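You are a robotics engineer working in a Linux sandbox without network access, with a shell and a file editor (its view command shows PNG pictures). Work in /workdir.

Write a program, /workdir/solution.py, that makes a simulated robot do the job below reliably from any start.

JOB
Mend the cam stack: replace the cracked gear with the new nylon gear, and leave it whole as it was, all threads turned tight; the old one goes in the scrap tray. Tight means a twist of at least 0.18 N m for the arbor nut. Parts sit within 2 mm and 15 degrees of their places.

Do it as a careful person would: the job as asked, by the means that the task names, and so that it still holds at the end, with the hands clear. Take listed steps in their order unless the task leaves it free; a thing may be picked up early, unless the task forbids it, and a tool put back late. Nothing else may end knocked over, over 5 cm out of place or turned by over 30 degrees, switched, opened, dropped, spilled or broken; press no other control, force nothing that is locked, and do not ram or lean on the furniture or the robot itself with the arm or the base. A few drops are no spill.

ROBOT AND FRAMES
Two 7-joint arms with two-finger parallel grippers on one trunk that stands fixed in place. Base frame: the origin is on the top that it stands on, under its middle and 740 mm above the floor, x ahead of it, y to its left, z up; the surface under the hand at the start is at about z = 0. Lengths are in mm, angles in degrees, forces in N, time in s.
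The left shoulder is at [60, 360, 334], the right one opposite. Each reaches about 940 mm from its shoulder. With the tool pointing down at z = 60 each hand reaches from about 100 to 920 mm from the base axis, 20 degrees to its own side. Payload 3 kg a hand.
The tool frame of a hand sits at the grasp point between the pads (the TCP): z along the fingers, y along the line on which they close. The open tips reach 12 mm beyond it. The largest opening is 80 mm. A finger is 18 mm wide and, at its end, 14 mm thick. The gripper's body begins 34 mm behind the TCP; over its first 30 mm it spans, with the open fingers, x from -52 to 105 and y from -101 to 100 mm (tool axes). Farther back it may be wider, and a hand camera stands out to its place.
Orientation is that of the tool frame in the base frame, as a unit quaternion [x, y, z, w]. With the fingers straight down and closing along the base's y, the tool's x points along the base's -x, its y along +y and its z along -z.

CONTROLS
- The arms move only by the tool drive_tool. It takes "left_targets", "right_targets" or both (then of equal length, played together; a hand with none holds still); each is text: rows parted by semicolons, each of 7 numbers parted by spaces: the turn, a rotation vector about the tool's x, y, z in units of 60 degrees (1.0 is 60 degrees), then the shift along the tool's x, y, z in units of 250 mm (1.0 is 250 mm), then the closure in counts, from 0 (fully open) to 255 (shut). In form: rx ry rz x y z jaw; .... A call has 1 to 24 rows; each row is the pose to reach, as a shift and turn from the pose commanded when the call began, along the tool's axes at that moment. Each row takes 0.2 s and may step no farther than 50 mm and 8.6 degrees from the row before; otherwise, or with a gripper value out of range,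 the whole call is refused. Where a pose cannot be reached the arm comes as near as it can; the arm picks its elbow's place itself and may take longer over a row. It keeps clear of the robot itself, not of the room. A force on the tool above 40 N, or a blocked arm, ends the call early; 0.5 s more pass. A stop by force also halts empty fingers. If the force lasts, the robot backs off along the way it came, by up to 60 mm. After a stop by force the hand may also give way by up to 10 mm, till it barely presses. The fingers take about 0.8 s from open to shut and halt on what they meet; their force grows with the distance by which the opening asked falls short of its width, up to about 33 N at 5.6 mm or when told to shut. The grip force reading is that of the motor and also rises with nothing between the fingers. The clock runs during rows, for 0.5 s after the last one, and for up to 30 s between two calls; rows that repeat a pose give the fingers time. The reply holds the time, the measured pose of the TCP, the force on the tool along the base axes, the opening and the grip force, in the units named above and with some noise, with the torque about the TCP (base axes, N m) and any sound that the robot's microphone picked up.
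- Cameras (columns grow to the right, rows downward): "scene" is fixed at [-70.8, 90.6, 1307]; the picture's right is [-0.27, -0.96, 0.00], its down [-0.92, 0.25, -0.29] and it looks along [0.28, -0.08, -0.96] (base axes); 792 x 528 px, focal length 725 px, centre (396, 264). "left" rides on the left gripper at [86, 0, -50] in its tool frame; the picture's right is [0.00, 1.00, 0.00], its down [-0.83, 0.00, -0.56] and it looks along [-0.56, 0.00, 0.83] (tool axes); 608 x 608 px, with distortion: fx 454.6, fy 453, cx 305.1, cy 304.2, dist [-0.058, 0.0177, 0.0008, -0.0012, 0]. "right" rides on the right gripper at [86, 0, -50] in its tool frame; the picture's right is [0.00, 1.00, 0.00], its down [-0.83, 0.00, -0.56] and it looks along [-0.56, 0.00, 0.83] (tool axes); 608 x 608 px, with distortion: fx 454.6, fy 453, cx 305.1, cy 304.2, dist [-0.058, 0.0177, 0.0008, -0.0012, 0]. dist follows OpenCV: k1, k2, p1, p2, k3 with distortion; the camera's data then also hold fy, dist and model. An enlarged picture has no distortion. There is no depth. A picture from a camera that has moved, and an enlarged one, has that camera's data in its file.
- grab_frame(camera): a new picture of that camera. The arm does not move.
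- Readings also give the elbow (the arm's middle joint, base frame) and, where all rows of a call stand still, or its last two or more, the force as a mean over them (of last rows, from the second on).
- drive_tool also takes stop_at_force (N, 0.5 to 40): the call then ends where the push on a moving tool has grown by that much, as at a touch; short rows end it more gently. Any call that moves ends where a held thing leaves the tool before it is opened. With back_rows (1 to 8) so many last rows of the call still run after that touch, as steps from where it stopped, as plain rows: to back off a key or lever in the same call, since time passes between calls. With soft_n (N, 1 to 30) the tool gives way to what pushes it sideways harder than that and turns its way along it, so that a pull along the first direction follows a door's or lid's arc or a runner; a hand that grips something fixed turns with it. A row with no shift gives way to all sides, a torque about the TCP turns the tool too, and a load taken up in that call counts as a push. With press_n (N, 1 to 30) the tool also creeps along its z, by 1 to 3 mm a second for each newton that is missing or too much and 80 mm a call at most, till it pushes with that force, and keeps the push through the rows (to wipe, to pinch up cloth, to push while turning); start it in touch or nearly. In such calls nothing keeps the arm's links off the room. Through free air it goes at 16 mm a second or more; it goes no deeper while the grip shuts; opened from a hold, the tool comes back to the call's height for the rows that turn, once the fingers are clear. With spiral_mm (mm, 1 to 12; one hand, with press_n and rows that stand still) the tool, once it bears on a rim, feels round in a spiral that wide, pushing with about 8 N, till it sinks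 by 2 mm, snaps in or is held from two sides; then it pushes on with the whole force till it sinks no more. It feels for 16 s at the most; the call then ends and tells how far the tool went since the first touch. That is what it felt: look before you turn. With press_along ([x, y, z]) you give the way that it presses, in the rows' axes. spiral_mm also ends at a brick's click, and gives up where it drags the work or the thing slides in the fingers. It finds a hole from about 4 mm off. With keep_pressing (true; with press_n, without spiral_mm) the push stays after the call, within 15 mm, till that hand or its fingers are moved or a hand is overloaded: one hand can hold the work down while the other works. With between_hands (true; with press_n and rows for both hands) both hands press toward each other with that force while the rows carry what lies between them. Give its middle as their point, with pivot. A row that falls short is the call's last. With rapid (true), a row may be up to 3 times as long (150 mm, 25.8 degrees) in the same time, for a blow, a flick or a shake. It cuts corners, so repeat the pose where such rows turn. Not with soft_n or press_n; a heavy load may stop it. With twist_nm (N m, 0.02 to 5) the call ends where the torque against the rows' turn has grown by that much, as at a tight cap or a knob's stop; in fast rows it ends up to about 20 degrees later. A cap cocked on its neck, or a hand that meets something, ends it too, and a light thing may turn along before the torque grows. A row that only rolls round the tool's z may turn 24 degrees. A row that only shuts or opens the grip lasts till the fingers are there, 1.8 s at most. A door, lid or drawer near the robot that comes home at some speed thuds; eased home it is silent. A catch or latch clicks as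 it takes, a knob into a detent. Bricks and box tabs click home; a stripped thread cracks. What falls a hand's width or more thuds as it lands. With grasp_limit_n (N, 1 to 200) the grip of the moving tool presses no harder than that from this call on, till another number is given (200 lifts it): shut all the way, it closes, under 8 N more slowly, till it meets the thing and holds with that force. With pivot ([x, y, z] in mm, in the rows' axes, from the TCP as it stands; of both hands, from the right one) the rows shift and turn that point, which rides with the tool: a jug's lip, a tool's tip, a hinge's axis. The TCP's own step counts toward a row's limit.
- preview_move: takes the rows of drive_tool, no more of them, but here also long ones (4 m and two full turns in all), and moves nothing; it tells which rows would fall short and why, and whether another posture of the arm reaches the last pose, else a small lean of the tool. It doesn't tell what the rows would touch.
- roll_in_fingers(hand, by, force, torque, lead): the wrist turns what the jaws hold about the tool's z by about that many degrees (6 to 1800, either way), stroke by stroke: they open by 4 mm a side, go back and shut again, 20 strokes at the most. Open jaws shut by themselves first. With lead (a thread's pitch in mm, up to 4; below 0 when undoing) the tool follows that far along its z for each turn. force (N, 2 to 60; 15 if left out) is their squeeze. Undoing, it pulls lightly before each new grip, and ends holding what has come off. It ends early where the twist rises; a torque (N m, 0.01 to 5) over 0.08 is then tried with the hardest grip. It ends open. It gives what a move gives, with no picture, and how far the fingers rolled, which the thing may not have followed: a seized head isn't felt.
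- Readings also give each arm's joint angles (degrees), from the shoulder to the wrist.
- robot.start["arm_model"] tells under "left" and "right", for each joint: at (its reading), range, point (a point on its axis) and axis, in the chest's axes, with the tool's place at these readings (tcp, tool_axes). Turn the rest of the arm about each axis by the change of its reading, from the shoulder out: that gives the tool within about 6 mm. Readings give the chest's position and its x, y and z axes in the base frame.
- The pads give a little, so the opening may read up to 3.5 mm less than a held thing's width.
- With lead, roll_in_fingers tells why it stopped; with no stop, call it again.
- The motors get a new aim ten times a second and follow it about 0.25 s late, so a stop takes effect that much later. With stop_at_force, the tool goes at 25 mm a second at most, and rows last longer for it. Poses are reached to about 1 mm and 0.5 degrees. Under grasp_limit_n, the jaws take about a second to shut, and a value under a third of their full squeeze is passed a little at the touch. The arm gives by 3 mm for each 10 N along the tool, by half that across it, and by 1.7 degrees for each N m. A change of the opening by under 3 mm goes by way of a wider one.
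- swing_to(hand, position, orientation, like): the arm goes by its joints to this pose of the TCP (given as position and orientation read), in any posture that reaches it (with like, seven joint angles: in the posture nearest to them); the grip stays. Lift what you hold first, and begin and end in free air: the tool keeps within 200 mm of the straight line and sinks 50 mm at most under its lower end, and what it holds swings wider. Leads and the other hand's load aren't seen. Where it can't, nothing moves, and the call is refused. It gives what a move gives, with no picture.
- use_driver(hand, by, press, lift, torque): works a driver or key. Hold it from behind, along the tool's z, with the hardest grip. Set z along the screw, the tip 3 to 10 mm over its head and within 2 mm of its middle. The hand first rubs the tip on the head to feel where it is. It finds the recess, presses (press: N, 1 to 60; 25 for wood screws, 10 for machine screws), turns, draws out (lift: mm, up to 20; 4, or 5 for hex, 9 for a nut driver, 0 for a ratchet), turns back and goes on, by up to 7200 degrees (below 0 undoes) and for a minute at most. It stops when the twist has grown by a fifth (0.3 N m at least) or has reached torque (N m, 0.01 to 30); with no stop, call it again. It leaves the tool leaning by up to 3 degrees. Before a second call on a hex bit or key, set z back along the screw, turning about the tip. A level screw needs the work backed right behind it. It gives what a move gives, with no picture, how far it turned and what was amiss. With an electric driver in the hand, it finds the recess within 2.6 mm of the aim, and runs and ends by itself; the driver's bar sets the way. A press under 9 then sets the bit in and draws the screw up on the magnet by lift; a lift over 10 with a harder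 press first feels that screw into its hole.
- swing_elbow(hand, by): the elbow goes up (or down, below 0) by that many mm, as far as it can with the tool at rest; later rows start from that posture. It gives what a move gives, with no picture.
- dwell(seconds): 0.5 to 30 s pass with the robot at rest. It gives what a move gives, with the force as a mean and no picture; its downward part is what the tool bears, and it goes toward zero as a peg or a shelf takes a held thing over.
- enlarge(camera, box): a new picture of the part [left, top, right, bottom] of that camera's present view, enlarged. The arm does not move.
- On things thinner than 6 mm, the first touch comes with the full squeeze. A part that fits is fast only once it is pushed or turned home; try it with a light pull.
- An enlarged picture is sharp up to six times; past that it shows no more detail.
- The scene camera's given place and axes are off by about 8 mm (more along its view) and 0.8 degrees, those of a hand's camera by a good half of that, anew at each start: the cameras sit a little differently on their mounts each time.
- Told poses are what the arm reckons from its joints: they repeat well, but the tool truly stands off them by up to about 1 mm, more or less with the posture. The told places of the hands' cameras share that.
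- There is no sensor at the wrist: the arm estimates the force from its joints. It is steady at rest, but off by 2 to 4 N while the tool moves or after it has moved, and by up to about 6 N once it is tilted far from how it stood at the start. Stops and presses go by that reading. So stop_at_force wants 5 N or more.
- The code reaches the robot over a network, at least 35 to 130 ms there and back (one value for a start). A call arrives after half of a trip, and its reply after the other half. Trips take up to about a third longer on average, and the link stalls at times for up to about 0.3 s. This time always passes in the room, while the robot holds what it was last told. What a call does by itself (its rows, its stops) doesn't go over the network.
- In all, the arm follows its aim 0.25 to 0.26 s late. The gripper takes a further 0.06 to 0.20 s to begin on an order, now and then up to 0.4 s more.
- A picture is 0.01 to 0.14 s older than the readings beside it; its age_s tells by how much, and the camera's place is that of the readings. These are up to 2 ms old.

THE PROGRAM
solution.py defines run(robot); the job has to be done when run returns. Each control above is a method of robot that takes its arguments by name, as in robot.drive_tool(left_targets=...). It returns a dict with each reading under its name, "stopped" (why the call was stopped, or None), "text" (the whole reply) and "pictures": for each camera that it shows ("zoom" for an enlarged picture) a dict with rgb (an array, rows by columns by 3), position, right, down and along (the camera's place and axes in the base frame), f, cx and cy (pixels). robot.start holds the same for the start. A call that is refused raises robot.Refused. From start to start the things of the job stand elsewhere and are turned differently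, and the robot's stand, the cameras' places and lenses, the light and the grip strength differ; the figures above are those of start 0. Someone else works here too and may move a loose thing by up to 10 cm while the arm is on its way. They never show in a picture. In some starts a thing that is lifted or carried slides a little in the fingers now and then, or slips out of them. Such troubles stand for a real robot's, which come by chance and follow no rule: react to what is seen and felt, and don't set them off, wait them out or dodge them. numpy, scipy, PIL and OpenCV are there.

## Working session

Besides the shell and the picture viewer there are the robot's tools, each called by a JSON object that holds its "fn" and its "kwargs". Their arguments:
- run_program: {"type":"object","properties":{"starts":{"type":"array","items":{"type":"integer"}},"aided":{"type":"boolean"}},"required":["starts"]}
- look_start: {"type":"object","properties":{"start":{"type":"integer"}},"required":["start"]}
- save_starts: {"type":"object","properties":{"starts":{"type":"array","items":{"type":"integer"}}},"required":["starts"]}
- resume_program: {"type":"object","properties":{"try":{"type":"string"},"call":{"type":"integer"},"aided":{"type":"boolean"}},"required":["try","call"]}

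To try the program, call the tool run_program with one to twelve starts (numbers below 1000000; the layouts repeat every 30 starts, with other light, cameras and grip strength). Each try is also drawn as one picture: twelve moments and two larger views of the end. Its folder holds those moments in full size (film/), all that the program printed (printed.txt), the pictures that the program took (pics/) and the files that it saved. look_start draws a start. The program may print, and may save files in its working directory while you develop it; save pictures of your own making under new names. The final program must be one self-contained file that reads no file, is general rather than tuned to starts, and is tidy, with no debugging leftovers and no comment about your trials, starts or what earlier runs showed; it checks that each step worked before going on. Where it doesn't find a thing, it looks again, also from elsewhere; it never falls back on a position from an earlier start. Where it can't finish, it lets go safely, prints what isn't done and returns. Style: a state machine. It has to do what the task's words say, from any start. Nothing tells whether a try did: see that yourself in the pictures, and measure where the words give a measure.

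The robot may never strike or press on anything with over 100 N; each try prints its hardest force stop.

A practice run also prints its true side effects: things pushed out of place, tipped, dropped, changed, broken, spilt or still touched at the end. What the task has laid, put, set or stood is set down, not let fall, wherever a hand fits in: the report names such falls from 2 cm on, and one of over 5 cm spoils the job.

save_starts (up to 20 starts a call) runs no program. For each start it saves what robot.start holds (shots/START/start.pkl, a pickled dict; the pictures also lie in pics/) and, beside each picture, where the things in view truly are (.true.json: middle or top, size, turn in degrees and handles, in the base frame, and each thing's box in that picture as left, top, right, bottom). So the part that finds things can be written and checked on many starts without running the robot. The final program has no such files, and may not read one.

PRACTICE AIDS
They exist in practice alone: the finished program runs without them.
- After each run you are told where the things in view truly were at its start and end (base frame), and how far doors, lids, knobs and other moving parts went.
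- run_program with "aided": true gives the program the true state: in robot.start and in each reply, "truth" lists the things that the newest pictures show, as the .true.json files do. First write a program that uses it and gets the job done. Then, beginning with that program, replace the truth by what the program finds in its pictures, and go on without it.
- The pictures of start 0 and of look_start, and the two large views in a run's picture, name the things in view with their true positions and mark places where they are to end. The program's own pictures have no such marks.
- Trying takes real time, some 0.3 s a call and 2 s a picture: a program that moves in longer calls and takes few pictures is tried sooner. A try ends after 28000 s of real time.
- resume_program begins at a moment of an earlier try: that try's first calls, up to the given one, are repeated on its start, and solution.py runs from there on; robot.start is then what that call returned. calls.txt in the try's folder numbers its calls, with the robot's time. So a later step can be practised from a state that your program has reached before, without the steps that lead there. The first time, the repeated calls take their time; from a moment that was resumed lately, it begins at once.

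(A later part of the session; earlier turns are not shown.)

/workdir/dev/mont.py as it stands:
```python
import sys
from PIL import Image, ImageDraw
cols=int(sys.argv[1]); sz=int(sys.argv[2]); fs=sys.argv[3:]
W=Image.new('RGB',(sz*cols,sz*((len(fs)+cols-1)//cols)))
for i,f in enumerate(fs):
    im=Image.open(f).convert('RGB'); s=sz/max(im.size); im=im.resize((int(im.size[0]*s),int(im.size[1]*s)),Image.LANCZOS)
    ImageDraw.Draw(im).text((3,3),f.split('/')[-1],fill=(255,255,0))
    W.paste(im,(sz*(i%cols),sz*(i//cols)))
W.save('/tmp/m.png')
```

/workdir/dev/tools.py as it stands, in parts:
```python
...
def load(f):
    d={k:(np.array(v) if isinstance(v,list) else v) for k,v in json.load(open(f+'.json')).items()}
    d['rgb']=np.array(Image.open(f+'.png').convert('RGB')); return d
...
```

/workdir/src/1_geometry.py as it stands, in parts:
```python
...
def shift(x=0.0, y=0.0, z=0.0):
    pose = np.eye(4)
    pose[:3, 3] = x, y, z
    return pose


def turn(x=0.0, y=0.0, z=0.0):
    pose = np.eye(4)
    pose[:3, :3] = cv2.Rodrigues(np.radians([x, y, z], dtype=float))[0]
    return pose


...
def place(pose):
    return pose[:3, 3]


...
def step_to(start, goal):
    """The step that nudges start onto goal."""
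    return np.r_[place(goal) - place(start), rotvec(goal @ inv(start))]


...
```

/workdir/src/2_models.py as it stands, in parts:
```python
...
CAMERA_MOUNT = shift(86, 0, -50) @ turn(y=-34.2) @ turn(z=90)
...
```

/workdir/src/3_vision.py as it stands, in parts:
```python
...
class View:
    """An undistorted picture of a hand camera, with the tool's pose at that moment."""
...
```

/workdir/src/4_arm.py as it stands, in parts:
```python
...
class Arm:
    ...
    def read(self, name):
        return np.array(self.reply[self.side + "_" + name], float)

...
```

{"fn": "run_program", "kwargs": {"starts": [0,5,7,9,14,2,8,13], "aided": true}}

```text
start 0: the program ran to its end; ended at 16 s after 12 calls; force stops 0; side effects: none; picture: runs/011_start0/film.png
truly, at the start (base frame, mm): nylon gear middle [370.0, 26.0, 20.0], turned 106.0 degrees; pattern cam middle [270.0, 20.0, 56.0], turned -90.0 degrees; pattern cam middle [270.0, 20.0, 67.0], turned -90.0 degrees; pattern cam middle [270.0, 20.0, 78.0], turned -90.0 degrees; pattern cam middle [270.0, 20.0, 89.0], turned -90.0 degrees; arbor nut middle [270.0, 20.0, 102.0], turned -90.0 degrees; cracked gear middle [270.0, 20.0, 42.0], turned -90.0 degrees; cams scrap top [345.0, -155.0, 15.0], turned -90.0 degrees; cam stack leaflet middle [565.0, 20.0, 133.0], turned -90.0 degrees; cam stack job board middle [295.0, 20.0, 6.0], turned -90.0 degrees; scrap tray middle [345.0, -155.0, 20.0], turned -90.0 degrees; cam arbor holder middle [270.0, 20.0, 59.0], turned -90.0 degrees
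truly, at the end (base frame, mm): nylon gear middle [370.0, 26.0, 20.0], turned 106.0 degrees; pattern cam middle [270.0, 20.0, 56.0], turned -90.0 degrees; pattern cam middle [270.0, 20.0, 67.0], turned -90.0 degrees; pattern cam middle [270.0, 20.0, 78.0], turned -90.0 degrees; pattern cam middle [270.0, 20.0, 89.0], turned -90.0 degrees; arbor nut middle [270.0, 20.0, 102.0], turned -90.0 degrees; cracked gear middle [270.0, 20.0, 42.0], turned -90.0 degrees; cam arbor holder middle [270.0, 20.0, 59.0], turned -90.0 degrees; cam stack leaflet middle [565.0, 20.0, 133.0], turned -90.0 degrees; cam stack job board middle [295.0, 20.0, 6.0], turned -90.0 degrees
left sw 0 0 q [ -7. -41.   0. 128.   0.  93.  -7.] [  5. -42.  -8. 128.  -5.  93.  -1.] elbow [-86.9 382.9 625.1] err [ 0.4 -1.   0.9 -0.1 -0.1 -0.2]
right sw 160 158 q [  36.  -39.    0.  156.  -14.   56. -117.] [  38.  -38.   -1.  155.  -15.   56. -115.] elbow [ -41.9 -440.9  633. ] err [-0.9 -0.1  0.1 -0.1  0.   0.4]
right sw 40 38 q [  56.  -21.    0.  144.  -18.   41. -132.] [  52.  -21.    4.  144.  -16.   41. -133.] elbow [  34.  -384.9  659.1] err [ 1.4  0.   0.2  0.1 -0.1 -0.1]
right sw 35 38 q [  64.    4.    0.  119.   -5.   38. -168.] [  59.    4.    5.  118.   -6.   38. -167.] elbow [ 107.9 -266.1  643. ] err [-0.3 -0.2 -0.4  0.   0.  -0.2]

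start 5: the program ran to its end; ended at 16 s after 12 calls; force stops 0; side effects: none; picture: runs/011_start5/film.png
truly, at the start (base frame, mm): nylon gear middle [129.0, -76.0, 16.0], turned -124.0 degrees; pattern cam middle [270.0, 120.0, 56.0], turned -90.0 degrees; pattern cam middle [270.0, 120.0, 67.0], turned -90.0 degrees; pattern cam middle [270.0, 120.0, 78.0], turned -90.0 degrees; pattern cam middle [270.0, 120.0, 89.0], turned -90.0 degrees; arbor nut middle [270.0, 120.0, 102.0], turned -90.0 degrees; cracked gear middle [270.0, 120.0, 42.0], turned -90.0 degrees; cam stack leaflet middle [564.0, 199.0, 133.0], turned -89.0 degrees
truly, at the end (base frame, mm): nylon gear middle [129.0, -76.0, 16.0], turned -124.0 degrees; pattern cam middle [270.0, 120.0, 56.0], turned -90.0 degrees; pattern cam middle [270.0, 120.0, 67.0], turned -90.0 degrees; pattern cam middle [270.0, 120.0, 78.0], turned -90.0 degrees; pattern cam middle [270.0, 120.0, 89.0], turned -90.0 degrees; arbor nut middle [270.0, 120.0, 102.0], turned -90.0 degrees; cracked gear middle [270.0, 120.0, 42.0], turned -90.0 degrees; cams scrap top [267.0, -70.0, 15.0], turned 136.0 degrees; cam arbor holder middle [270.0, 120.0, 59.0], turned -90.0 degrees; cam stack leaflet middle [564.0, 199.0, 133.0], turned -89.0 degrees; cam stack job board middle [295.0, 120.0, 6.0], turned -90.0 degrees; scrap tray middle [267.0, -70.0, 20.0], turned 136.0 degrees
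left sw 0 0 q [ -7. -41.   0. 128.   0.  93.  -7.] [ -4. -41.  -2. 128.  -1.  93.  -6.] elbow [-85.2 351.1 626.9] err [ 0.  -0.2 -0.1  0.  -0.  -0. ]
right sw 160 158 q [  36.  -39.    0.  156.  -14.   56. -117.] [  42.  -38.   -5.  155.  -18.   57. -113.] elbow [ -33. -454.  633.] err [ 0.  -0.8 -0.6 -0.1 -0.1  0.3]
right sw 40 38 q [  56.  -21.    0.  144.  -18.   41. -132.] [  57.  -21.   -1.  145.  -18.   41. -132.] elbow [  42.  -390.   658.9] err [ 1.1  0.1  0.4 -0.2  0.1 -0.2]
right sw 35 39 q [  64.    4.    0.  118.   -5.   38. -168.] [  64.    4.    0.  118.   -5.   38. -168.] elbow [ 107.  -265.1  643. ] err [-0.4  0.4  0.4  0.4 -0.1 -0.1]

start 7: the program ran to its end; ended at 17 s after 12 calls; force stops 0; side effects: none; picture: runs/011_start7/film.png
truly, at the start (base frame, mm): pattern cam middle [320.0, 70.0, 56.0], turned -90.0 degrees; pattern cam middle [320.0, 70.0, 67.0], turned -90.0 degrees; pattern cam middle [320.0, 70.0, 78.0], turned -90.0 degrees; pattern cam middle [320.0, 70.0, 89.0], turned -90.0 degrees; arbor nut middle [320.0, 70.0, 102.0], turned -90.0 degrees; cracked gear middle [320.0, 70.0, 42.0], turned -90.0 degrees; cams scrap top [356.0, -105.0, 15.0], turned -56.0 degrees; cam stack leaflet middle [617.0, 63.0, 133.0], turned -90.0 degrees; cam arbor holder middle [320.0, 70.0, 59.0], turned -90.0 degrees; cam stack job board middle [345.0, 70.0, 6.0], turned -90.0 degrees
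truly, at the end (base frame, mm): nylon gear middle [196.0, -30.0, 20.0], turned 21.0 degrees; pattern cam middle [320.0, 70.0, 56.0], turned -90.0 degrees; pattern cam middle [320.0, 70.0, 67.0], turned -90.0 degrees; pattern cam middle [320.0, 70.0, 78.0], turned -90.0 degrees; pattern cam middle [320.0, 70.0, 89.0], turned -90.0 degrees; arbor nut middle [320.0, 70.0, 102.0], turned -90.0 degrees; cracked gear middle [320.0, 70.0, 42.0], turned -90.0 degrees; cam arbor holder middle [320.0, 70.0, 59.0], turned -90.0 degrees; cam stack job board middle [345.0, 70.0, 6.0], turned -90.0 degrees; cam stack leaflet middle [617.0, 63.0, 133.0], turned -90.0 degrees; scrap tray middle [356.0, -105.0, 20.0], turned -56.0 degrees
left sw 0 0 q [ -7. -41.   0. 128.  -0.  93.  -7.] [  1. -41.  -5. 128.  -4.  93.  -3.] elbow [-86.9 370.9 626.1] err [ 0.3 -0.3  0.3  0.  -0.  -0. ]
right sw 160 158 q [  36.  -38.    0.  156.  -14.   56. -117.] [  35.  -38.    1.  155.  -13.   56. -117.] elbow [ -48.1 -434.1  632.9] err [ 0.2  0.7  0.4  0.1 -0.3  0.2]
right sw 40 37 q [  56.  -21.    0.  144.  -18.   41. -132.] [  50.  -21.    6.  144.  -15.   41. -134.] elbow [  31.  -380.   658.9] err [-0.5 -1.   0.1  0.2  0.1  0.2]
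right sw 35 38 q [  64.    4.    0.  118.   -5.   38. -168.] [  56.    4.    8.  119.   -6.   37. -167.] elbow [ 108. -267.  643.] err [ 0.7 -0.1 -1.  -0.4  0.2 -0.1]

start 9: the program ran to its end; ended at 17 s after 12 calls; force stops 0; side effects: none; picture: runs/011_start9/film.png
truly, at the start (base frame, mm): nylon gear middle [146.0, -244.0, 20.0], turned 84.0 degrees; pattern cam middle [270.0, -30.0, 56.0], turned -90.0 degrees; pattern cam middle [270.0, -30.0, 67.0], turned -90.0 degrees; pattern cam middle [270.0, -30.0, 78.0], turned -90.0 degrees; pattern cam middle [270.0, -30.0, 89.0], turned -90.0 degrees; arbor nut middle [270.0, -30.0, 102.0], turned -90.0 degrees; cracked gear middle [270.0, -30.0, 42.0], turned -90.0 degrees; cams scrap top [299.0, -208.0, 15.0], turned -125.0 degrees; cam stack leaflet middle [565.0, -30.0, 133.0], turned -90.0 degrees; cam stack job board middle [295.0, -30.0, 6.0], turned -90.0 degrees; cam arbor holder middle [270.0, -30.0, 59.0], turned -90.0 degrees; scrap tray middle [299.0, -208.0, 20.0], turned -125.0 degrees
truly, at the end (base frame, mm): nylon gear middle [146.0, -244.0, 20.0], turned 84.0 degrees; pattern cam middle [270.0, -30.0, 56.0], turned -90.0 degrees; pattern cam middle [270.0, -30.0, 67.0], turned -90.0 degrees; pattern cam middle [270.0, -30.0, 78.0], turned -90.0 degrees; pattern cam middle [270.0, -30.0, 89.0], turned -90.0 degrees; arbor nut middle [270.0, -30.0, 102.0], turned -90.0 degrees; cracked gear middle [270.0, -30.0, 42.0], turned -90.0 degrees; cams scrap top [299.0, -208.0, 15.0], turned -125.0 degrees; cam arbor holder middle [270.0, -30.0, 59.0], turned -90.0 degrees; cam stack leaflet middle [565.0, -30.0, 133.0], turned -90.0 degrees; cam stack job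 board middle [295.0, -30.0, 6.0], turned -90.0 degrees
left sw 0 0 q [ -7. -41.   0. 128.   0.  93.  -7.] [ 17. -43. -15. 128. -10.  94.   5.] elbow [-85.1 425.  619.1] err [ 0.2 -0.4  0.5  0.1 -0.  -0. ]
right sw 160 158 q [  36.  -39.    0.  156.  -14.   56. -117.] [  33.  -38.    3.  156.  -12.   55. -118.] elbow [ -52.2 -427.9  632.9] err [-1.   0.1  0.3 -0.1  0.  -0. ]
right sw 40 36 q [  56.  -21.    0.  144.  -18.   41. -132.] [  48.  -21.    9.  145.  -14.   40. -135.] elbow [  26.  -379.1  658.1] err [0.5 0.1 0.6 0.2 0.4 0. ]
right sw 35 38 q [  64.    4.    0.  118.   -5.   38. -168.] [  54.    4.   10.  118.   -6.   38. -167.] elbow [ 110.1 -267.1  642.9] err [-0.1 -0.2 -0.9  0.1 -0.1 -0. ]

start 14: the program ran to its end; ended at 16 s after 12 calls; force stops 0; side effects: none; picture: runs/011_start14/film.png
truly, at the start (base frame, mm): nylon gear middle [190.0, -44.0, 19.0], turned 117.0 degrees; pattern cam middle [320.0, 70.0, 56.0], turned -90.0 degrees; pattern cam middle [320.0, 70.0, 67.0], turned -90.0 degrees; pattern cam middle [320.0, 70.0, 78.0], turned -90.0 degrees; pattern cam middle [320.0, 70.0, 89.0], turned -90.0 degrees; arbor nut middle [320.0, 70.0, 102.0], turned -90.0 degrees; cracked gear middle [320.0, 70.0, 42.0], turned -90.0 degrees; cams scrap top [395.0, -105.0, 15.0], turned -90.0 degrees; cam stack leaflet middle [615.0, 70.0, 133.0], turned -90.0 degrees; scrap tray middle [395.0, -105.0, 20.0], turned -90.0 degrees
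truly, at the end (base frame, mm): nylon gear middle [190.0, -44.0, 19.0], turned 117.0 degrees; pattern cam middle [320.0, 70.0, 56.0], turned -90.0 degrees; pattern cam middle [320.0, 70.0, 67.0], turned -90.0 degrees; pattern cam middle [320.0, 70.0, 78.0], turned -90.0 degrees; pattern cam middle [320.0, 70.0, 89.0], turned -90.0 degrees; arbor nut middle [320.0, 70.0, 102.0], turned -90.0 degrees; cracked gear middle [320.0, 70.0, 42.0], turned -90.0 degrees; cam arbor holder middle [320.0, 70.0, 59.0], turned -90.0 degrees; cam stack job board middle [345.0, 70.0, 6.0], turned -90.0 degrees; cam stack leaflet middle [615.0, 70.0, 133.0], turned -90.0 degrees; scrap tray middle [395.0, -105.0, 20.0], turned -90.0 degrees
left sw 0 0 q [ -7. -41.   0. 128.  -0.  93.  -7.] [ -0. -41.  -4. 128.  -3.  93.  -4.] elbow [-86.1 365.  625.9] err [ 0.4 -0.1 -0.1  0.  -0.  -0. ]
right sw 160 159 q [  36.  -38.    0.  156.  -14.   56. -117.] [  37.  -38.   -1.  156.  -14.   56. -116.] elbow [ -44.  -440.   633.1] err [-0.5  0.2 -0.2 -0.4 -0.2  0.1]
right sw 40 37 q [  56.  -21.    0.  144.  -18.   41. -132.] [  52.  -21.    5.  144.  -16.   41. -134.] elbow [  33.  -383.1  659.1] err [ 0.5  0.   0.6  0.3  0.2 -0.2]
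right sw 35 37 q [  64.    4.    0.  118.   -5.   38. -168.] [  58.    4.    6.  118.   -6.   37. -167.] elbow [ 109.  -265.8  642.9] err [-0.6 -0.3  0.8 -0.2 -0.1  0.3]

start 2: the program ran to its end; ended at 16 s after 12 calls; force stops 0; side effects: none; picture: runs/011_start2/film.png
truly, at the start (base frame, mm): nylon gear middle [202.0, -228.0, 20.0], turned 45.0 degrees; pattern cam middle [320.0, -30.0, 56.0], turned -90.0 degrees; pattern cam middle [320.0, -30.0, 67.0], turned -90.0 degrees; pattern cam middle [320.0, -30.0, 78.0], turned -90.0 degrees; pattern cam middle [320.0, -30.0, 89.0], turned -90.0 degrees; arbor nut middle [320.0, -30.0, 102.0], turned -90.0 degrees; cracked gear middle [320.0, -30.0, 42.0], turned -90.0 degrees; cams scrap top [395.0, -205.0, 15.0], turned -90.0 degrees; cam stack leaflet middle [615.0, -30.0, 133.0], turned -90.0 degrees; cam stack job board middle [345.0, -30.0, 6.0], turned -90.0 degrees; cam arbor holder middle [320.0, -30.0, 59.0], turned -90.0 degrees; scrap tray middle [395.0, -205.0, 20.0], turned -90.0 degrees
truly, at the end (base frame, mm): nylon gear middle [202.0, -228.0, 20.0], turned 45.0 degrees; pattern cam middle [320.0, -30.0, 56.0], turned -90.0 degrees; pattern cam middle [320.0, -30.0, 67.0], turned -90.0 degrees; pattern cam middle [320.0, -30.0, 78.0], turned -90.0 degrees; pattern cam middle [320.0, -30.0, 89.0], turned -90.0 degrees; arbor nut middle [320.0, -30.0, 102.0], turned -90.0 degrees; cracked gear middle [320.0, -30.0, 42.0], turned -90.0 degrees; cams scrap top [395.0, -205.0, 15.0], turned -90.0 degrees; cam arbor holder middle [320.0, -30.0, 59.0], turned -90.0 degrees; cam stack job board middle [345.0, -30.0, 6.0], turned -90.0 degrees; cam stack leaflet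 middle [615.0, -30.0, 133.0], turned -90.0 degrees
left sw 0 0 q [ -7. -41.   0. 128.  -0.  93.  -7.] [ 10. -42. -11. 128.  -8.  93.   2.] elbow [-87.1 403.  623. ] err [-0.2 -0.5  0.2  0.   0.  -0.1]
right sw 160 158 q [  36.  -39.    0.  156.  -14.   56. -117.] [  37.  -38.   -1.  155.  -14.   56. -116.] elbow [ -44.  -439.9  633.2] err [-0.5  0.3 -0.5 -0.2 -0.2  0.4]
right sw 40 37 q [  56.  -21.    0.  144.  -18.   41. -132.] [  52.  -21.    4.  144.  -15.   41. -134.] elbow [  33.9 -383.   659.1] err [ 0.6 -0.4  0.6 -0.1 -0.1 -0. ]
right sw 35 38 q [  64.    4.    0.  118.   -5.   38. -168.] [  58.    4.    6.  118.   -6.   38. -167.] elbow [ 108.1 -266.2  643.2] err [-0.1  0.2  0.4  0.2  0.1  0.1]

start 8: the program ran to its end; ended at 16 s after 12 calls; force stops 0; side effects: none; picture: runs/011_start8/film.png
truly, at the start (base frame, mm): nylon gear middle [149.0, -39.0, 20.0], turned 48.0 degrees; pattern cam middle [270.0, 120.0, 56.0], turned -90.0 degrees; pattern cam middle [270.0, 120.0, 67.0], turned -90.0 degrees; pattern cam middle [270.0, 120.0, 78.0], turned -90.0 degrees; pattern cam middle [270.0, 120.0, 89.0], turned -90.0 degrees; arbor nut middle [270.0, 120.0, 102.0], turned -90.0 degrees; cracked gear middle [270.0, 120.0, 42.0], turned -90.0 degrees; cams scrap top [277.0, -74.0, 15.0], turned -33.0 degrees; cam stack leaflet middle [570.0, 140.0, 133.0], turned -89.0 degrees; cam arbor holder middle [270.0, 120.0, 59.0], turned -90.0 degrees; cam stack job board middle [295.0, 120.0, 6.0], turned -90.0 degrees
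truly, at the end (base frame, mm): nylon gear middle [149.0, -39.0, 20.0], turned 48.0 degrees; pattern cam middle [270.0, 120.0, 56.0], turned -90.0 degrees; pattern cam middle [270.0, 120.0, 67.0], turned -90.0 degrees; pattern cam middle [270.0, 120.0, 78.0], turned -90.0 degrees; pattern cam middle [270.0, 120.0, 89.0], turned -90.0 degrees; arbor nut middle [270.0, 120.0, 102.0], turned -90.0 degrees; cracked gear middle [270.0, 120.0, 42.0], turned -90.0 degrees; cams scrap top [277.0, -74.0, 15.0], turned -33.0 degrees; cam arbor holder middle [270.0, 120.0, 59.0], turned -90.0 degrees; cam stack leaflet middle [570.0, 140.0, 133.0], turned -89.0 degrees; cam stack job board middle [295.0, 120.0, 6.0], turned -90.0 degrees; scrap tray middle [277.0, -74.0, 20.0], turned -33.0 degrees
left sw 0 0 q [ -7. -41.   0. 128.   0.  93.  -7.] [  1. -41.  -5. 128.  -4.  93.  -3.] elbow [-87.  371.1 626. ] err [ 0.   0.2  0.1  0.  -0.  -0. ]
right sw 160 158 q [  36.  -39.    0.  156.  -14.   56. -117.] [  37.  -38.   -1.  155.  -15.   56. -116.] elbow [ -44.  -439.   632.9] err [-0.6 -0.8 -0.2  0.1  0.2  0.3]
right sw 40 37 q [  56.  -21.    0.  144.  -18.   41. -132.] [  52.  -21.    4.  145.  -15.   41. -134.] elbow [  33.  -385.2  659.2] err [ 0.8  0.6 -0.9 -0.3 -0.3 -0.1]
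right sw 35 38 q [  64.    4.    0.  118.   -5.   38. -168.] [  59.    4.    5.  118.   -6.   38. -167.] elbow [ 108.8 -265.   643. ] err [-0.3 -0.5  0.8  0.3 -0.   0.1]

start 13: the program ran to its end; ended at 15 s after 12 calls; force stops 0; side effects: none; picture: runs/011_start13/film.png
truly, at the start (base frame, mm): nylon gear middle [220.0, -69.0, 20.0], turned -34.0 degrees; pattern cam middle [320.0, 70.0, 56.0], turned -90.0 degrees; pattern cam middle [320.0, 70.0, 67.0], turned -90.0 degrees; pattern cam middle [320.0, 70.0, 78.0], turned -90.0 degrees; pattern cam middle [320.0, 70.0, 89.0], turned -90.0 degrees; arbor nut middle [320.0, 70.0, 102.0], turned -90.0 degrees; cracked gear middle [320.0, 70.0, 42.0], turned -90.0 degrees; cams scrap top [342.0, -121.0, 15.0], turned -161.0 degrees; cam stack leaflet middle [612.0, 69.0, 133.0], turned -90.0 degrees; scrap tray middle [342.0, -121.0, 20.0], turned -161.0 degrees; cam arbor holder middle [320.0, 70.0, 59.0], turned -90.0 degrees
truly, at the end (base frame, mm): nylon gear middle [220.0, -69.0, 20.0], turned -34.0 degrees; pattern cam middle [320.0, 70.0, 56.0], turned -90.0 degrees; pattern cam middle [320.0, 70.0, 67.0], turned -90.0 degrees; pattern cam middle [320.0, 70.0, 78.0], turned -90.0 degrees; pattern cam middle [320.0, 70.0, 89.0], turned -90.0 degrees; arbor nut middle [320.0, 70.0, 102.0], turned -90.0 degrees; cracked gear middle [320.0, 70.0, 42.0], turned -90.0 degrees; cam arbor holder middle [320.0, 70.0, 59.0], turned -90.0 degrees; cam stack job board middle [345.0, 70.0, 6.0], turned -90.0 degrees; cam stack leaflet middle [612.0, 69.0, 133.0], turned -90.0 degrees
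left sw 0 0 q [ -7. -41.   0. 128.  -0.  93.  -7.] [  0. -41.  -5. 128.  -3.  93.  -3.] elbow [-87. 367. 626.] err [ 0.6  0.4  0.   0.  -0.  -0. ]
right sw 160 159 q [  36.  -39.    0.  156.  -14.   56. -117.] [  42.  -39.   -5.  155.  -18.   57. -113.] elbow [ -33.9 -453.9  632. ] err [ 0.4  0.4 -0.1 -0.   0.1  0.2]
right sw 40 38 q [  56.  -21.    0.  144.  -18.   41. -132.] [  57.  -21.   -1.  144.  -18.   41. -132.] elbow [  42.9 -389.   659.1] err [ 0.2 -0.3  0.4 -0.  -0.1 -0.2]
right sw 35 38 q [  64.    4.    0.  118.   -5.   38. -168.] [  64.    4.   -0.  118.   -5.   38. -167.] elbow [ 107.1 -265.1  643. ] err [-0.6 -0.1  0.5  0.3 -0.   0.1]
```

```bash
cd /workdir; ls runs/011_start0 runs/011_start0/pics; python3 dev/mont.py 6 330 runs/011_start*/pics/*zoom.png
```

```text
runs/011_start0:
calls.txt
data.pkl
film
film.png
pics
printed.txt
solution.py

runs/011_start0/pics:
000_left.json
000_left.png
000_right.json
000_right.png
000_scene.json
000_scene.png
007_zoom.json
007_zoom.png
010_zoom.json
010_zoom.png
014_zoom.json
014_zoom.png
```

View /tmp/m.png

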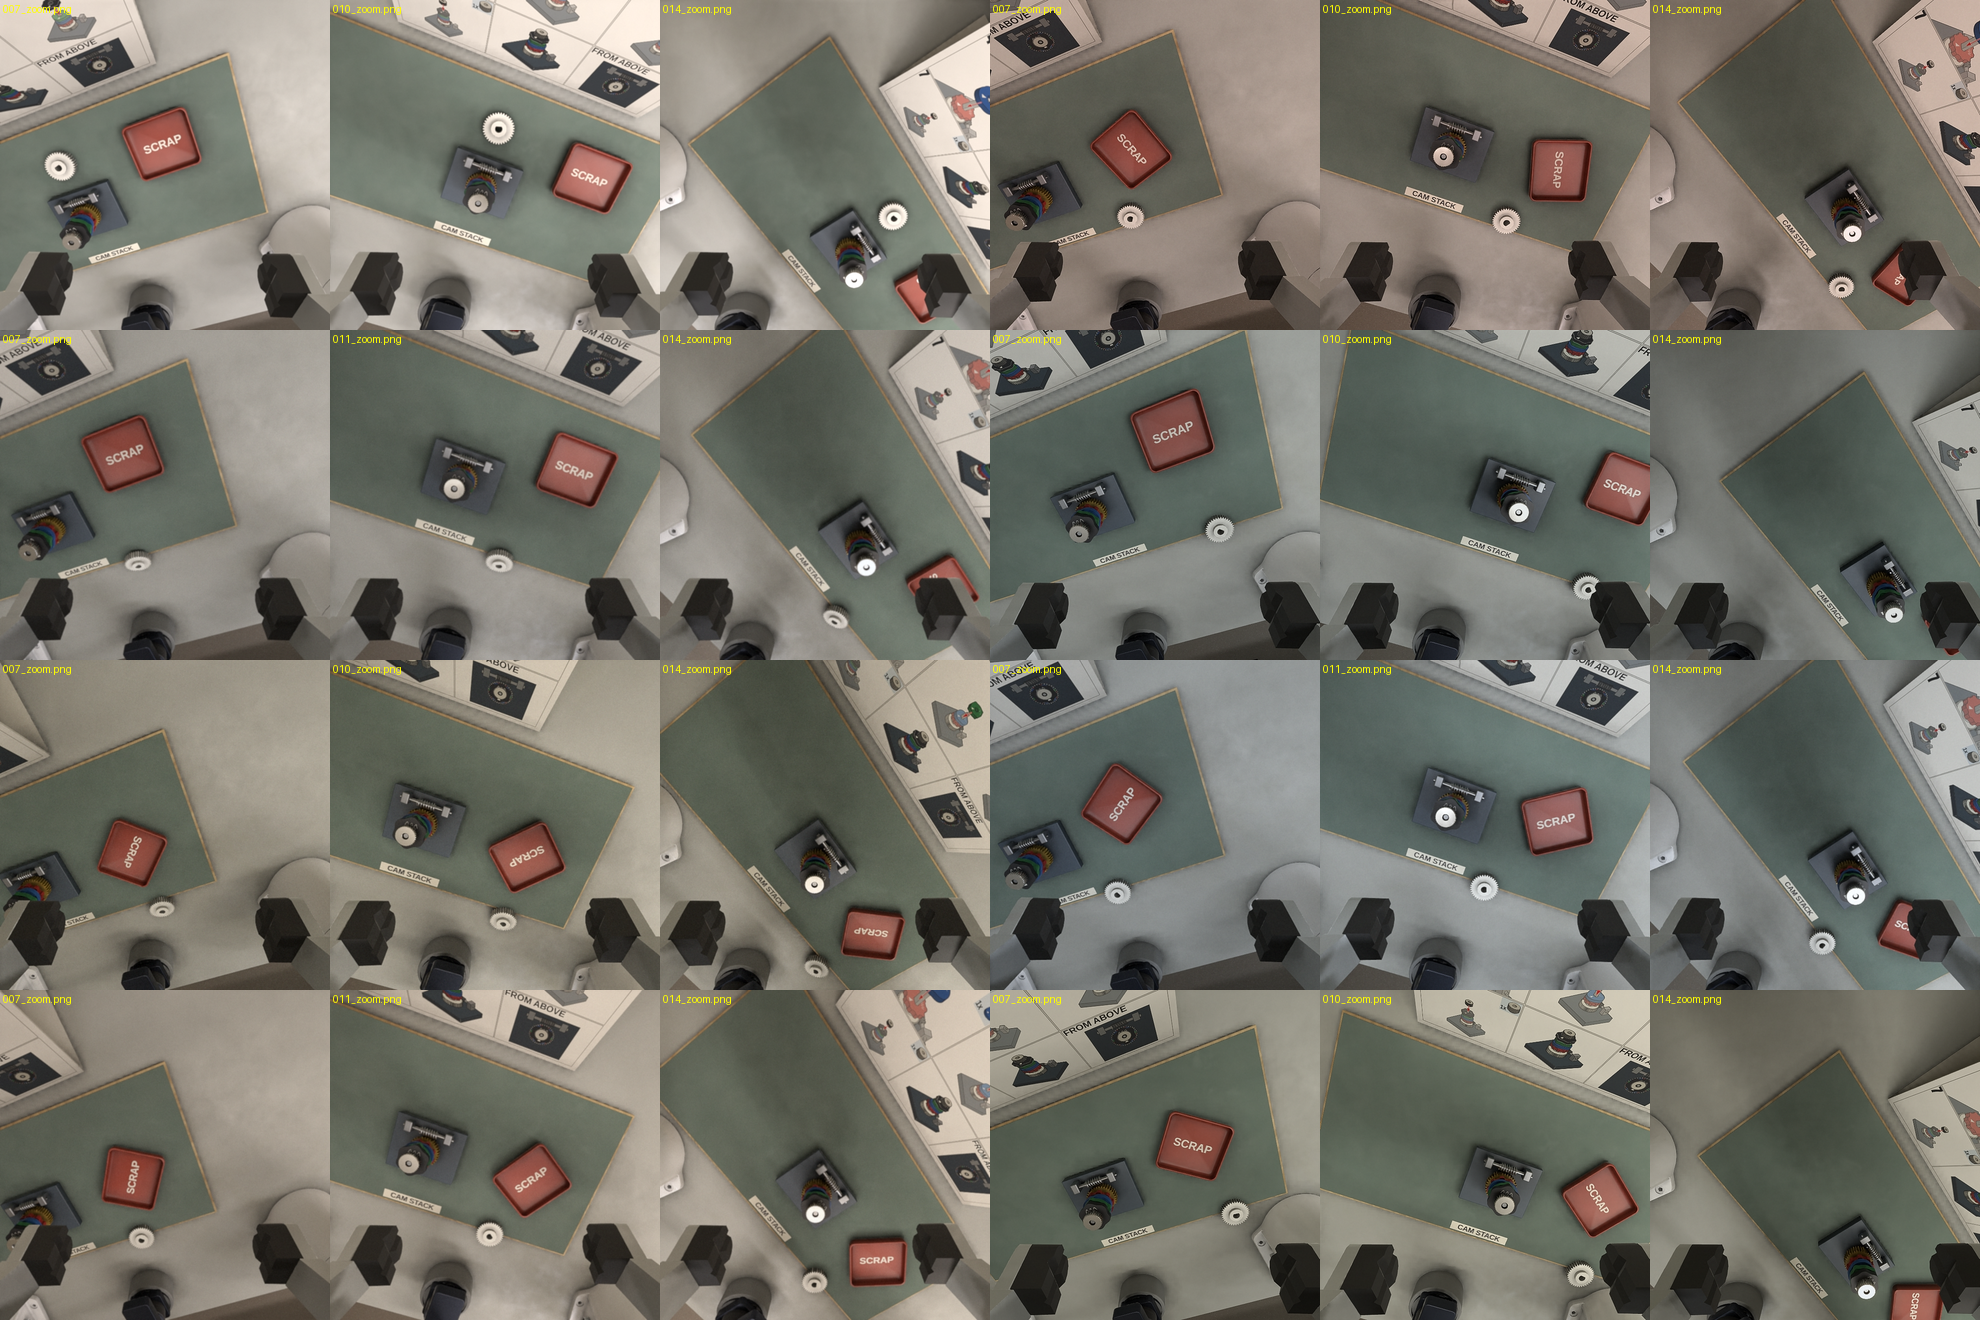

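```bash
cd /workdir; cat > dev/off.py <<'E'
import glob, pickle, json, sys, time
from PIL import Image
for f in sorted(glob.glob('/workdir/src/[1-9]*.py')): exec(compile(open(f).read(),f,'exec'))
np.set_printoptions(precision=2,suppress=True,linewidth=200)
class FakeArm(Arm):
    def __init__(s,side,reply,mount=None): s.side,s.reply,s.mount=side,reply,CAMERA_MOUNT if mount is None else mount
def mkview(d,arm=None):
    a=arm or FakeArm(d['side'],d['reply'],d.get('mount')); a.reply=d['reply']
    C=d['tool'][:3,:3]@CAMERA_MOUNT[:3,:3]
    return View(a,dict(rgb=d['rgb'],f=d['f'],cx=d['c'][0],cy=d['c'][1],right=C[:,0],down=C[:,1],along=C[:,2]))
def dots(im,uv,col=(255,0,255),r=12):
    im=np.ascontiguousarray(im).astype(np.uint8)
    for u in uv: cv2.circle(im,tuple(np.round(np.clip(u,-2000,2000)*16).astype(int).tolist()),r,col,-1,cv2.LINE_AA,4)
    return im
def sheet(ims,cols,size=None):
    if size: ims=[cv2.resize(i,size if isinstance(size,tuple) else (size,size),interpolation=cv2.INTER_AREA) for i in ims]
    ims=list(ims)
    while len(ims)%cols: ims.append(ims[0]*0)
    Image.fromarray(np.vstack([np.hstack(ims[i:i+cols]) for i in range(0,len(ims),cols)])).save('/tmp/m.png')
E
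cat > /tmp/t.py <<'E'
exec(open('/workdir/dev/off.py').read())
ims=[]
for s in (0,13,5,7):
    D=pickle.load(open(f'runs/011_start{s}/data.pkl','rb')); v=mkview(D[1])
    for x0 in (0,408):
        ims.append(cv2.resize(np.clip(v.tone[430:608,x0:x0+200]*1.5-80,0,255).astype(np.uint8),(480,427),interpolation=cv2.INTER_CUBIC))
sheet(ims,4)
E
python3 /tmp/t.py; python3 - <<'E'
from PIL import Image
a=Image.open('/tmp/m.png'); W=Image.new('RGB',(1920,854+608)); W.paste(a,(0,0))
for i,n in enumerate((217,218,224)): W.paste(Image.open(f'/workdir/runs/009_start0/pics/{n}_zoom.png'),(i*620,854))
W.save('/tmp/m.png')
E
```

```text
(no output)
```

View /tmp/m.png

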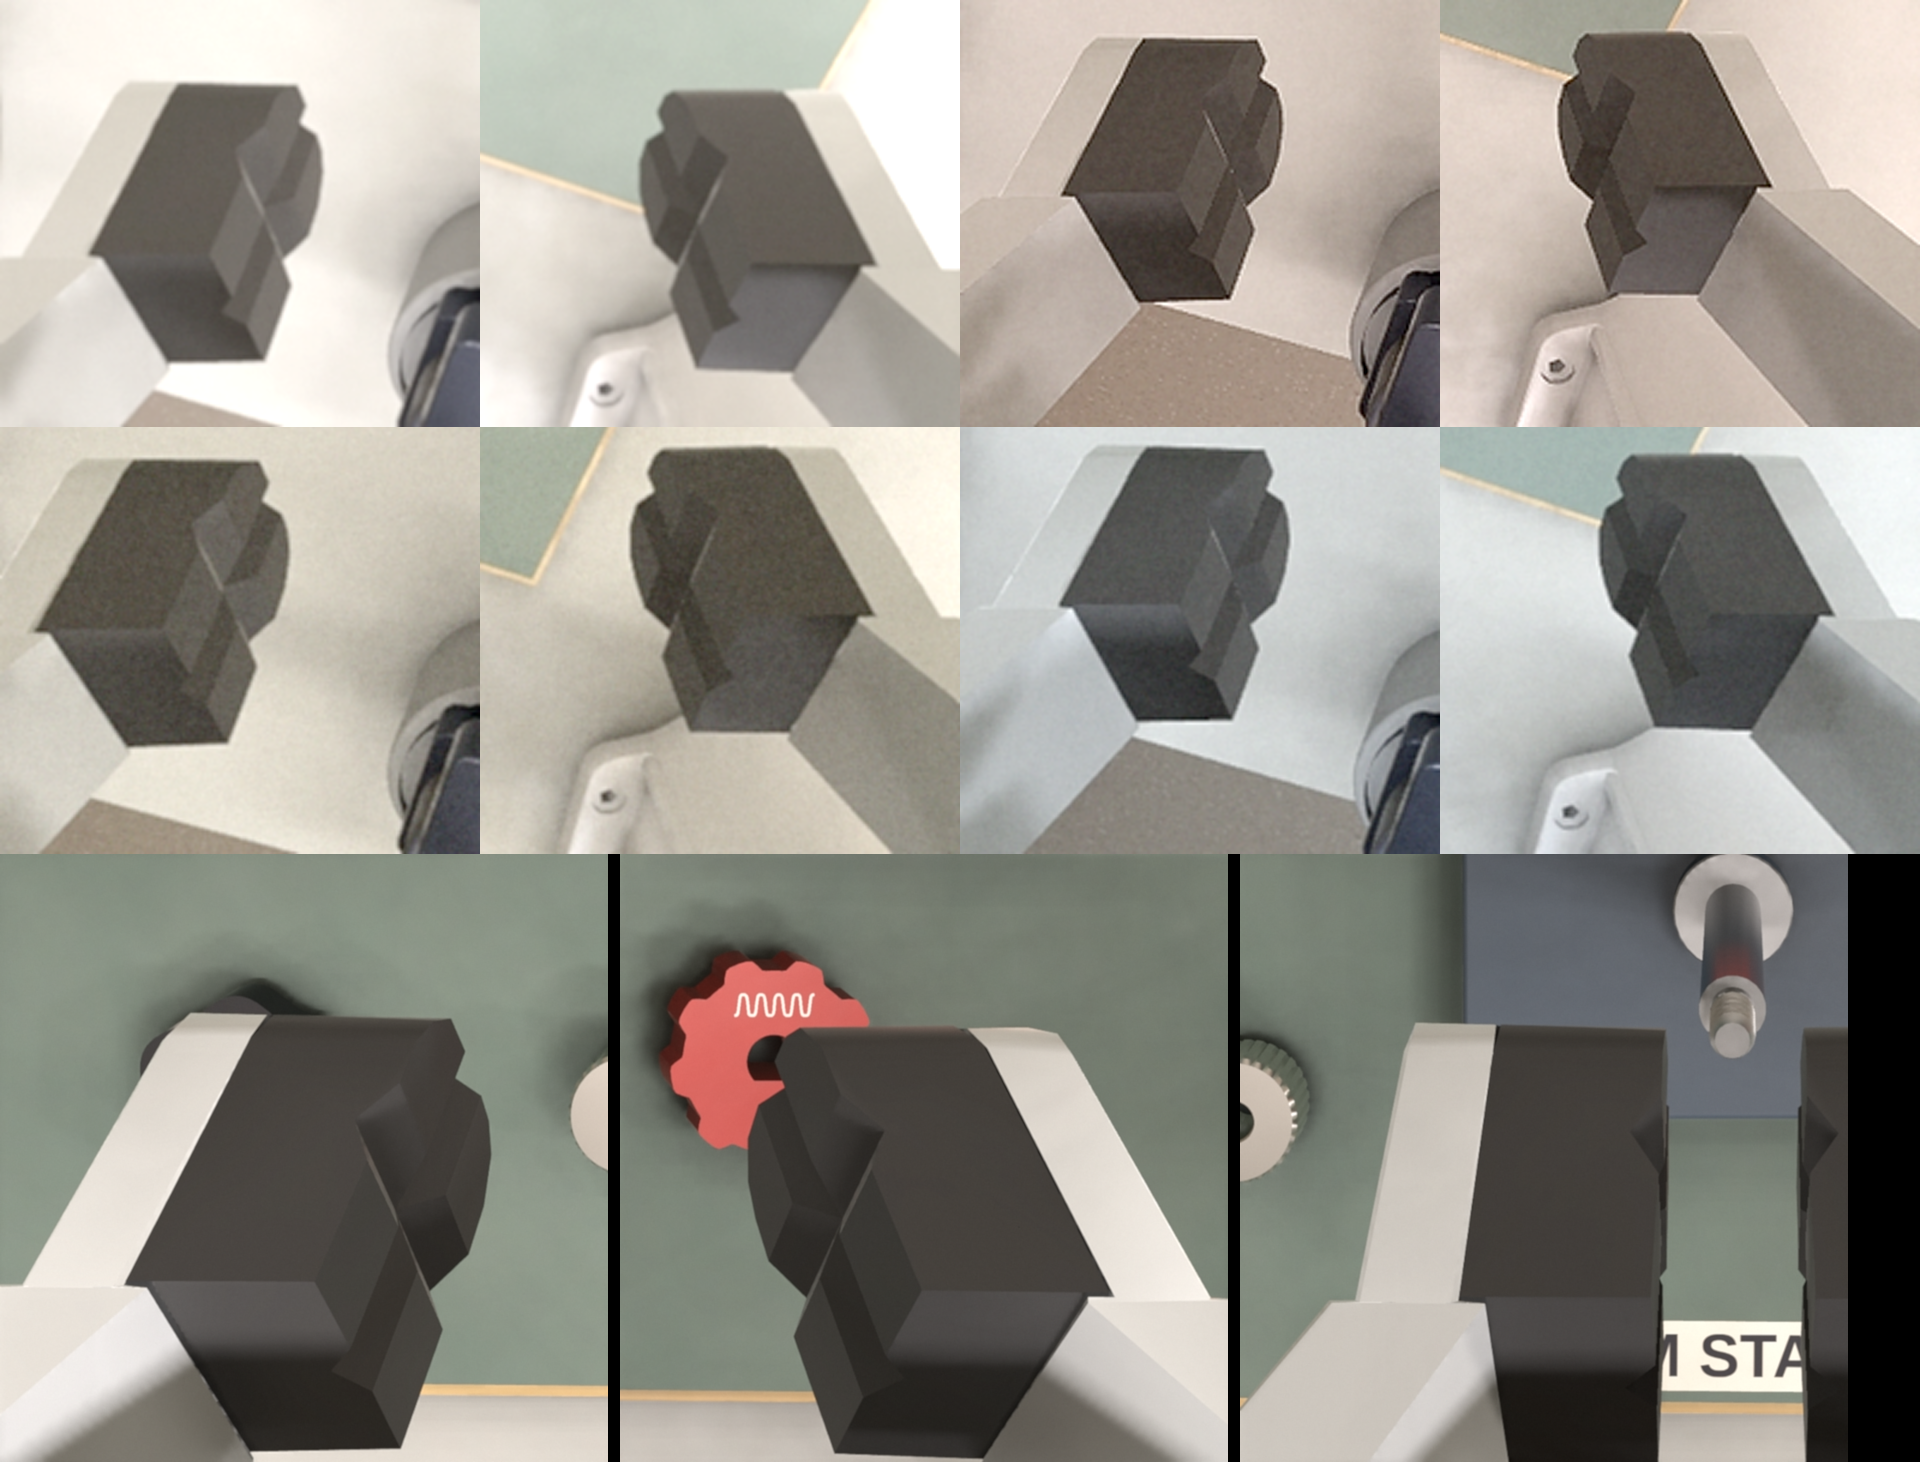

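```bash
cd /workdir; cat > /tmp/t.py <<'E'
exec(open('/workdir/dev/off.py').read())
x=json.load(open('/tmp/x2.json')); e=np.array([x['e%d'%i] for i in range(6)]); print(e)
M=shift(86.4,0,-50.2)@turn(y=-34.2)@turn(z=90)@shift(*e[:3])@turn(*e[3:])
print(step_to(CAMERA_MOUNT,M))
for n,pts in ((217,[('F',316,428,0),('G',451,166,0),('I',401,594,0),('J',442,475,0),('H',252,596,8.04),('A',124,431,9.37),('B',267,161,9.65),('E',148,433,8.04)]),(218,[('F',301,437,0),('G',180,174,0),('I',215,599,0),('J',175,482,0),('H',364,604,8.04),('A',494,443,9.37),('B',348,175,9.65),('B2',369,194,9.65),('E',468,444,8.04)])):
    d=json.load(open(f'runs/009_start0/pics/{n}_zoom.json')); sg=-1 if n==217 else 1
    for k,u,v,y in pts:
        r=M[:3,:3]@[(u-d['cx'])/d['f'],(v-d['cy'])/d['f'],1]; print(k,place(M)+r*(sg*(40+y)-M[1,3])/r[1],end=' ')
    print()
E
python3 /tmp/t.py
```

```text
[-0.46 -4.36  0.4   0.14  0.07 -0.42]
[ 3.78 -0.46  2.58  0.18  0.14 -0.39]
F [  9.25 -40.    -5.02] G [  6.08 -40.    12.3 ] I [ -8.19 -40.    -5.04] J [ -8.23 -40.     1.46] H [ -7.78 -48.04  -5.37] A [  9.36 -49.37  -5.29] B [  8.48 -49.65  10.84] E [  9.52 -48.04  -5.47] 
F [ 9.43 40.   -5.24] G [ 7.82 40.   11.14] I [-7.67 40.   -5.39] J [-7.77 40.    1.06] H [-7.12 48.04 -5.83] A [ 9.83 49.37 -5.68] B [ 8.41 49.65 10.73] B2 [ 9.49 49.65  8.7 ] E [ 9.82 48.04 -5.74] 
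```

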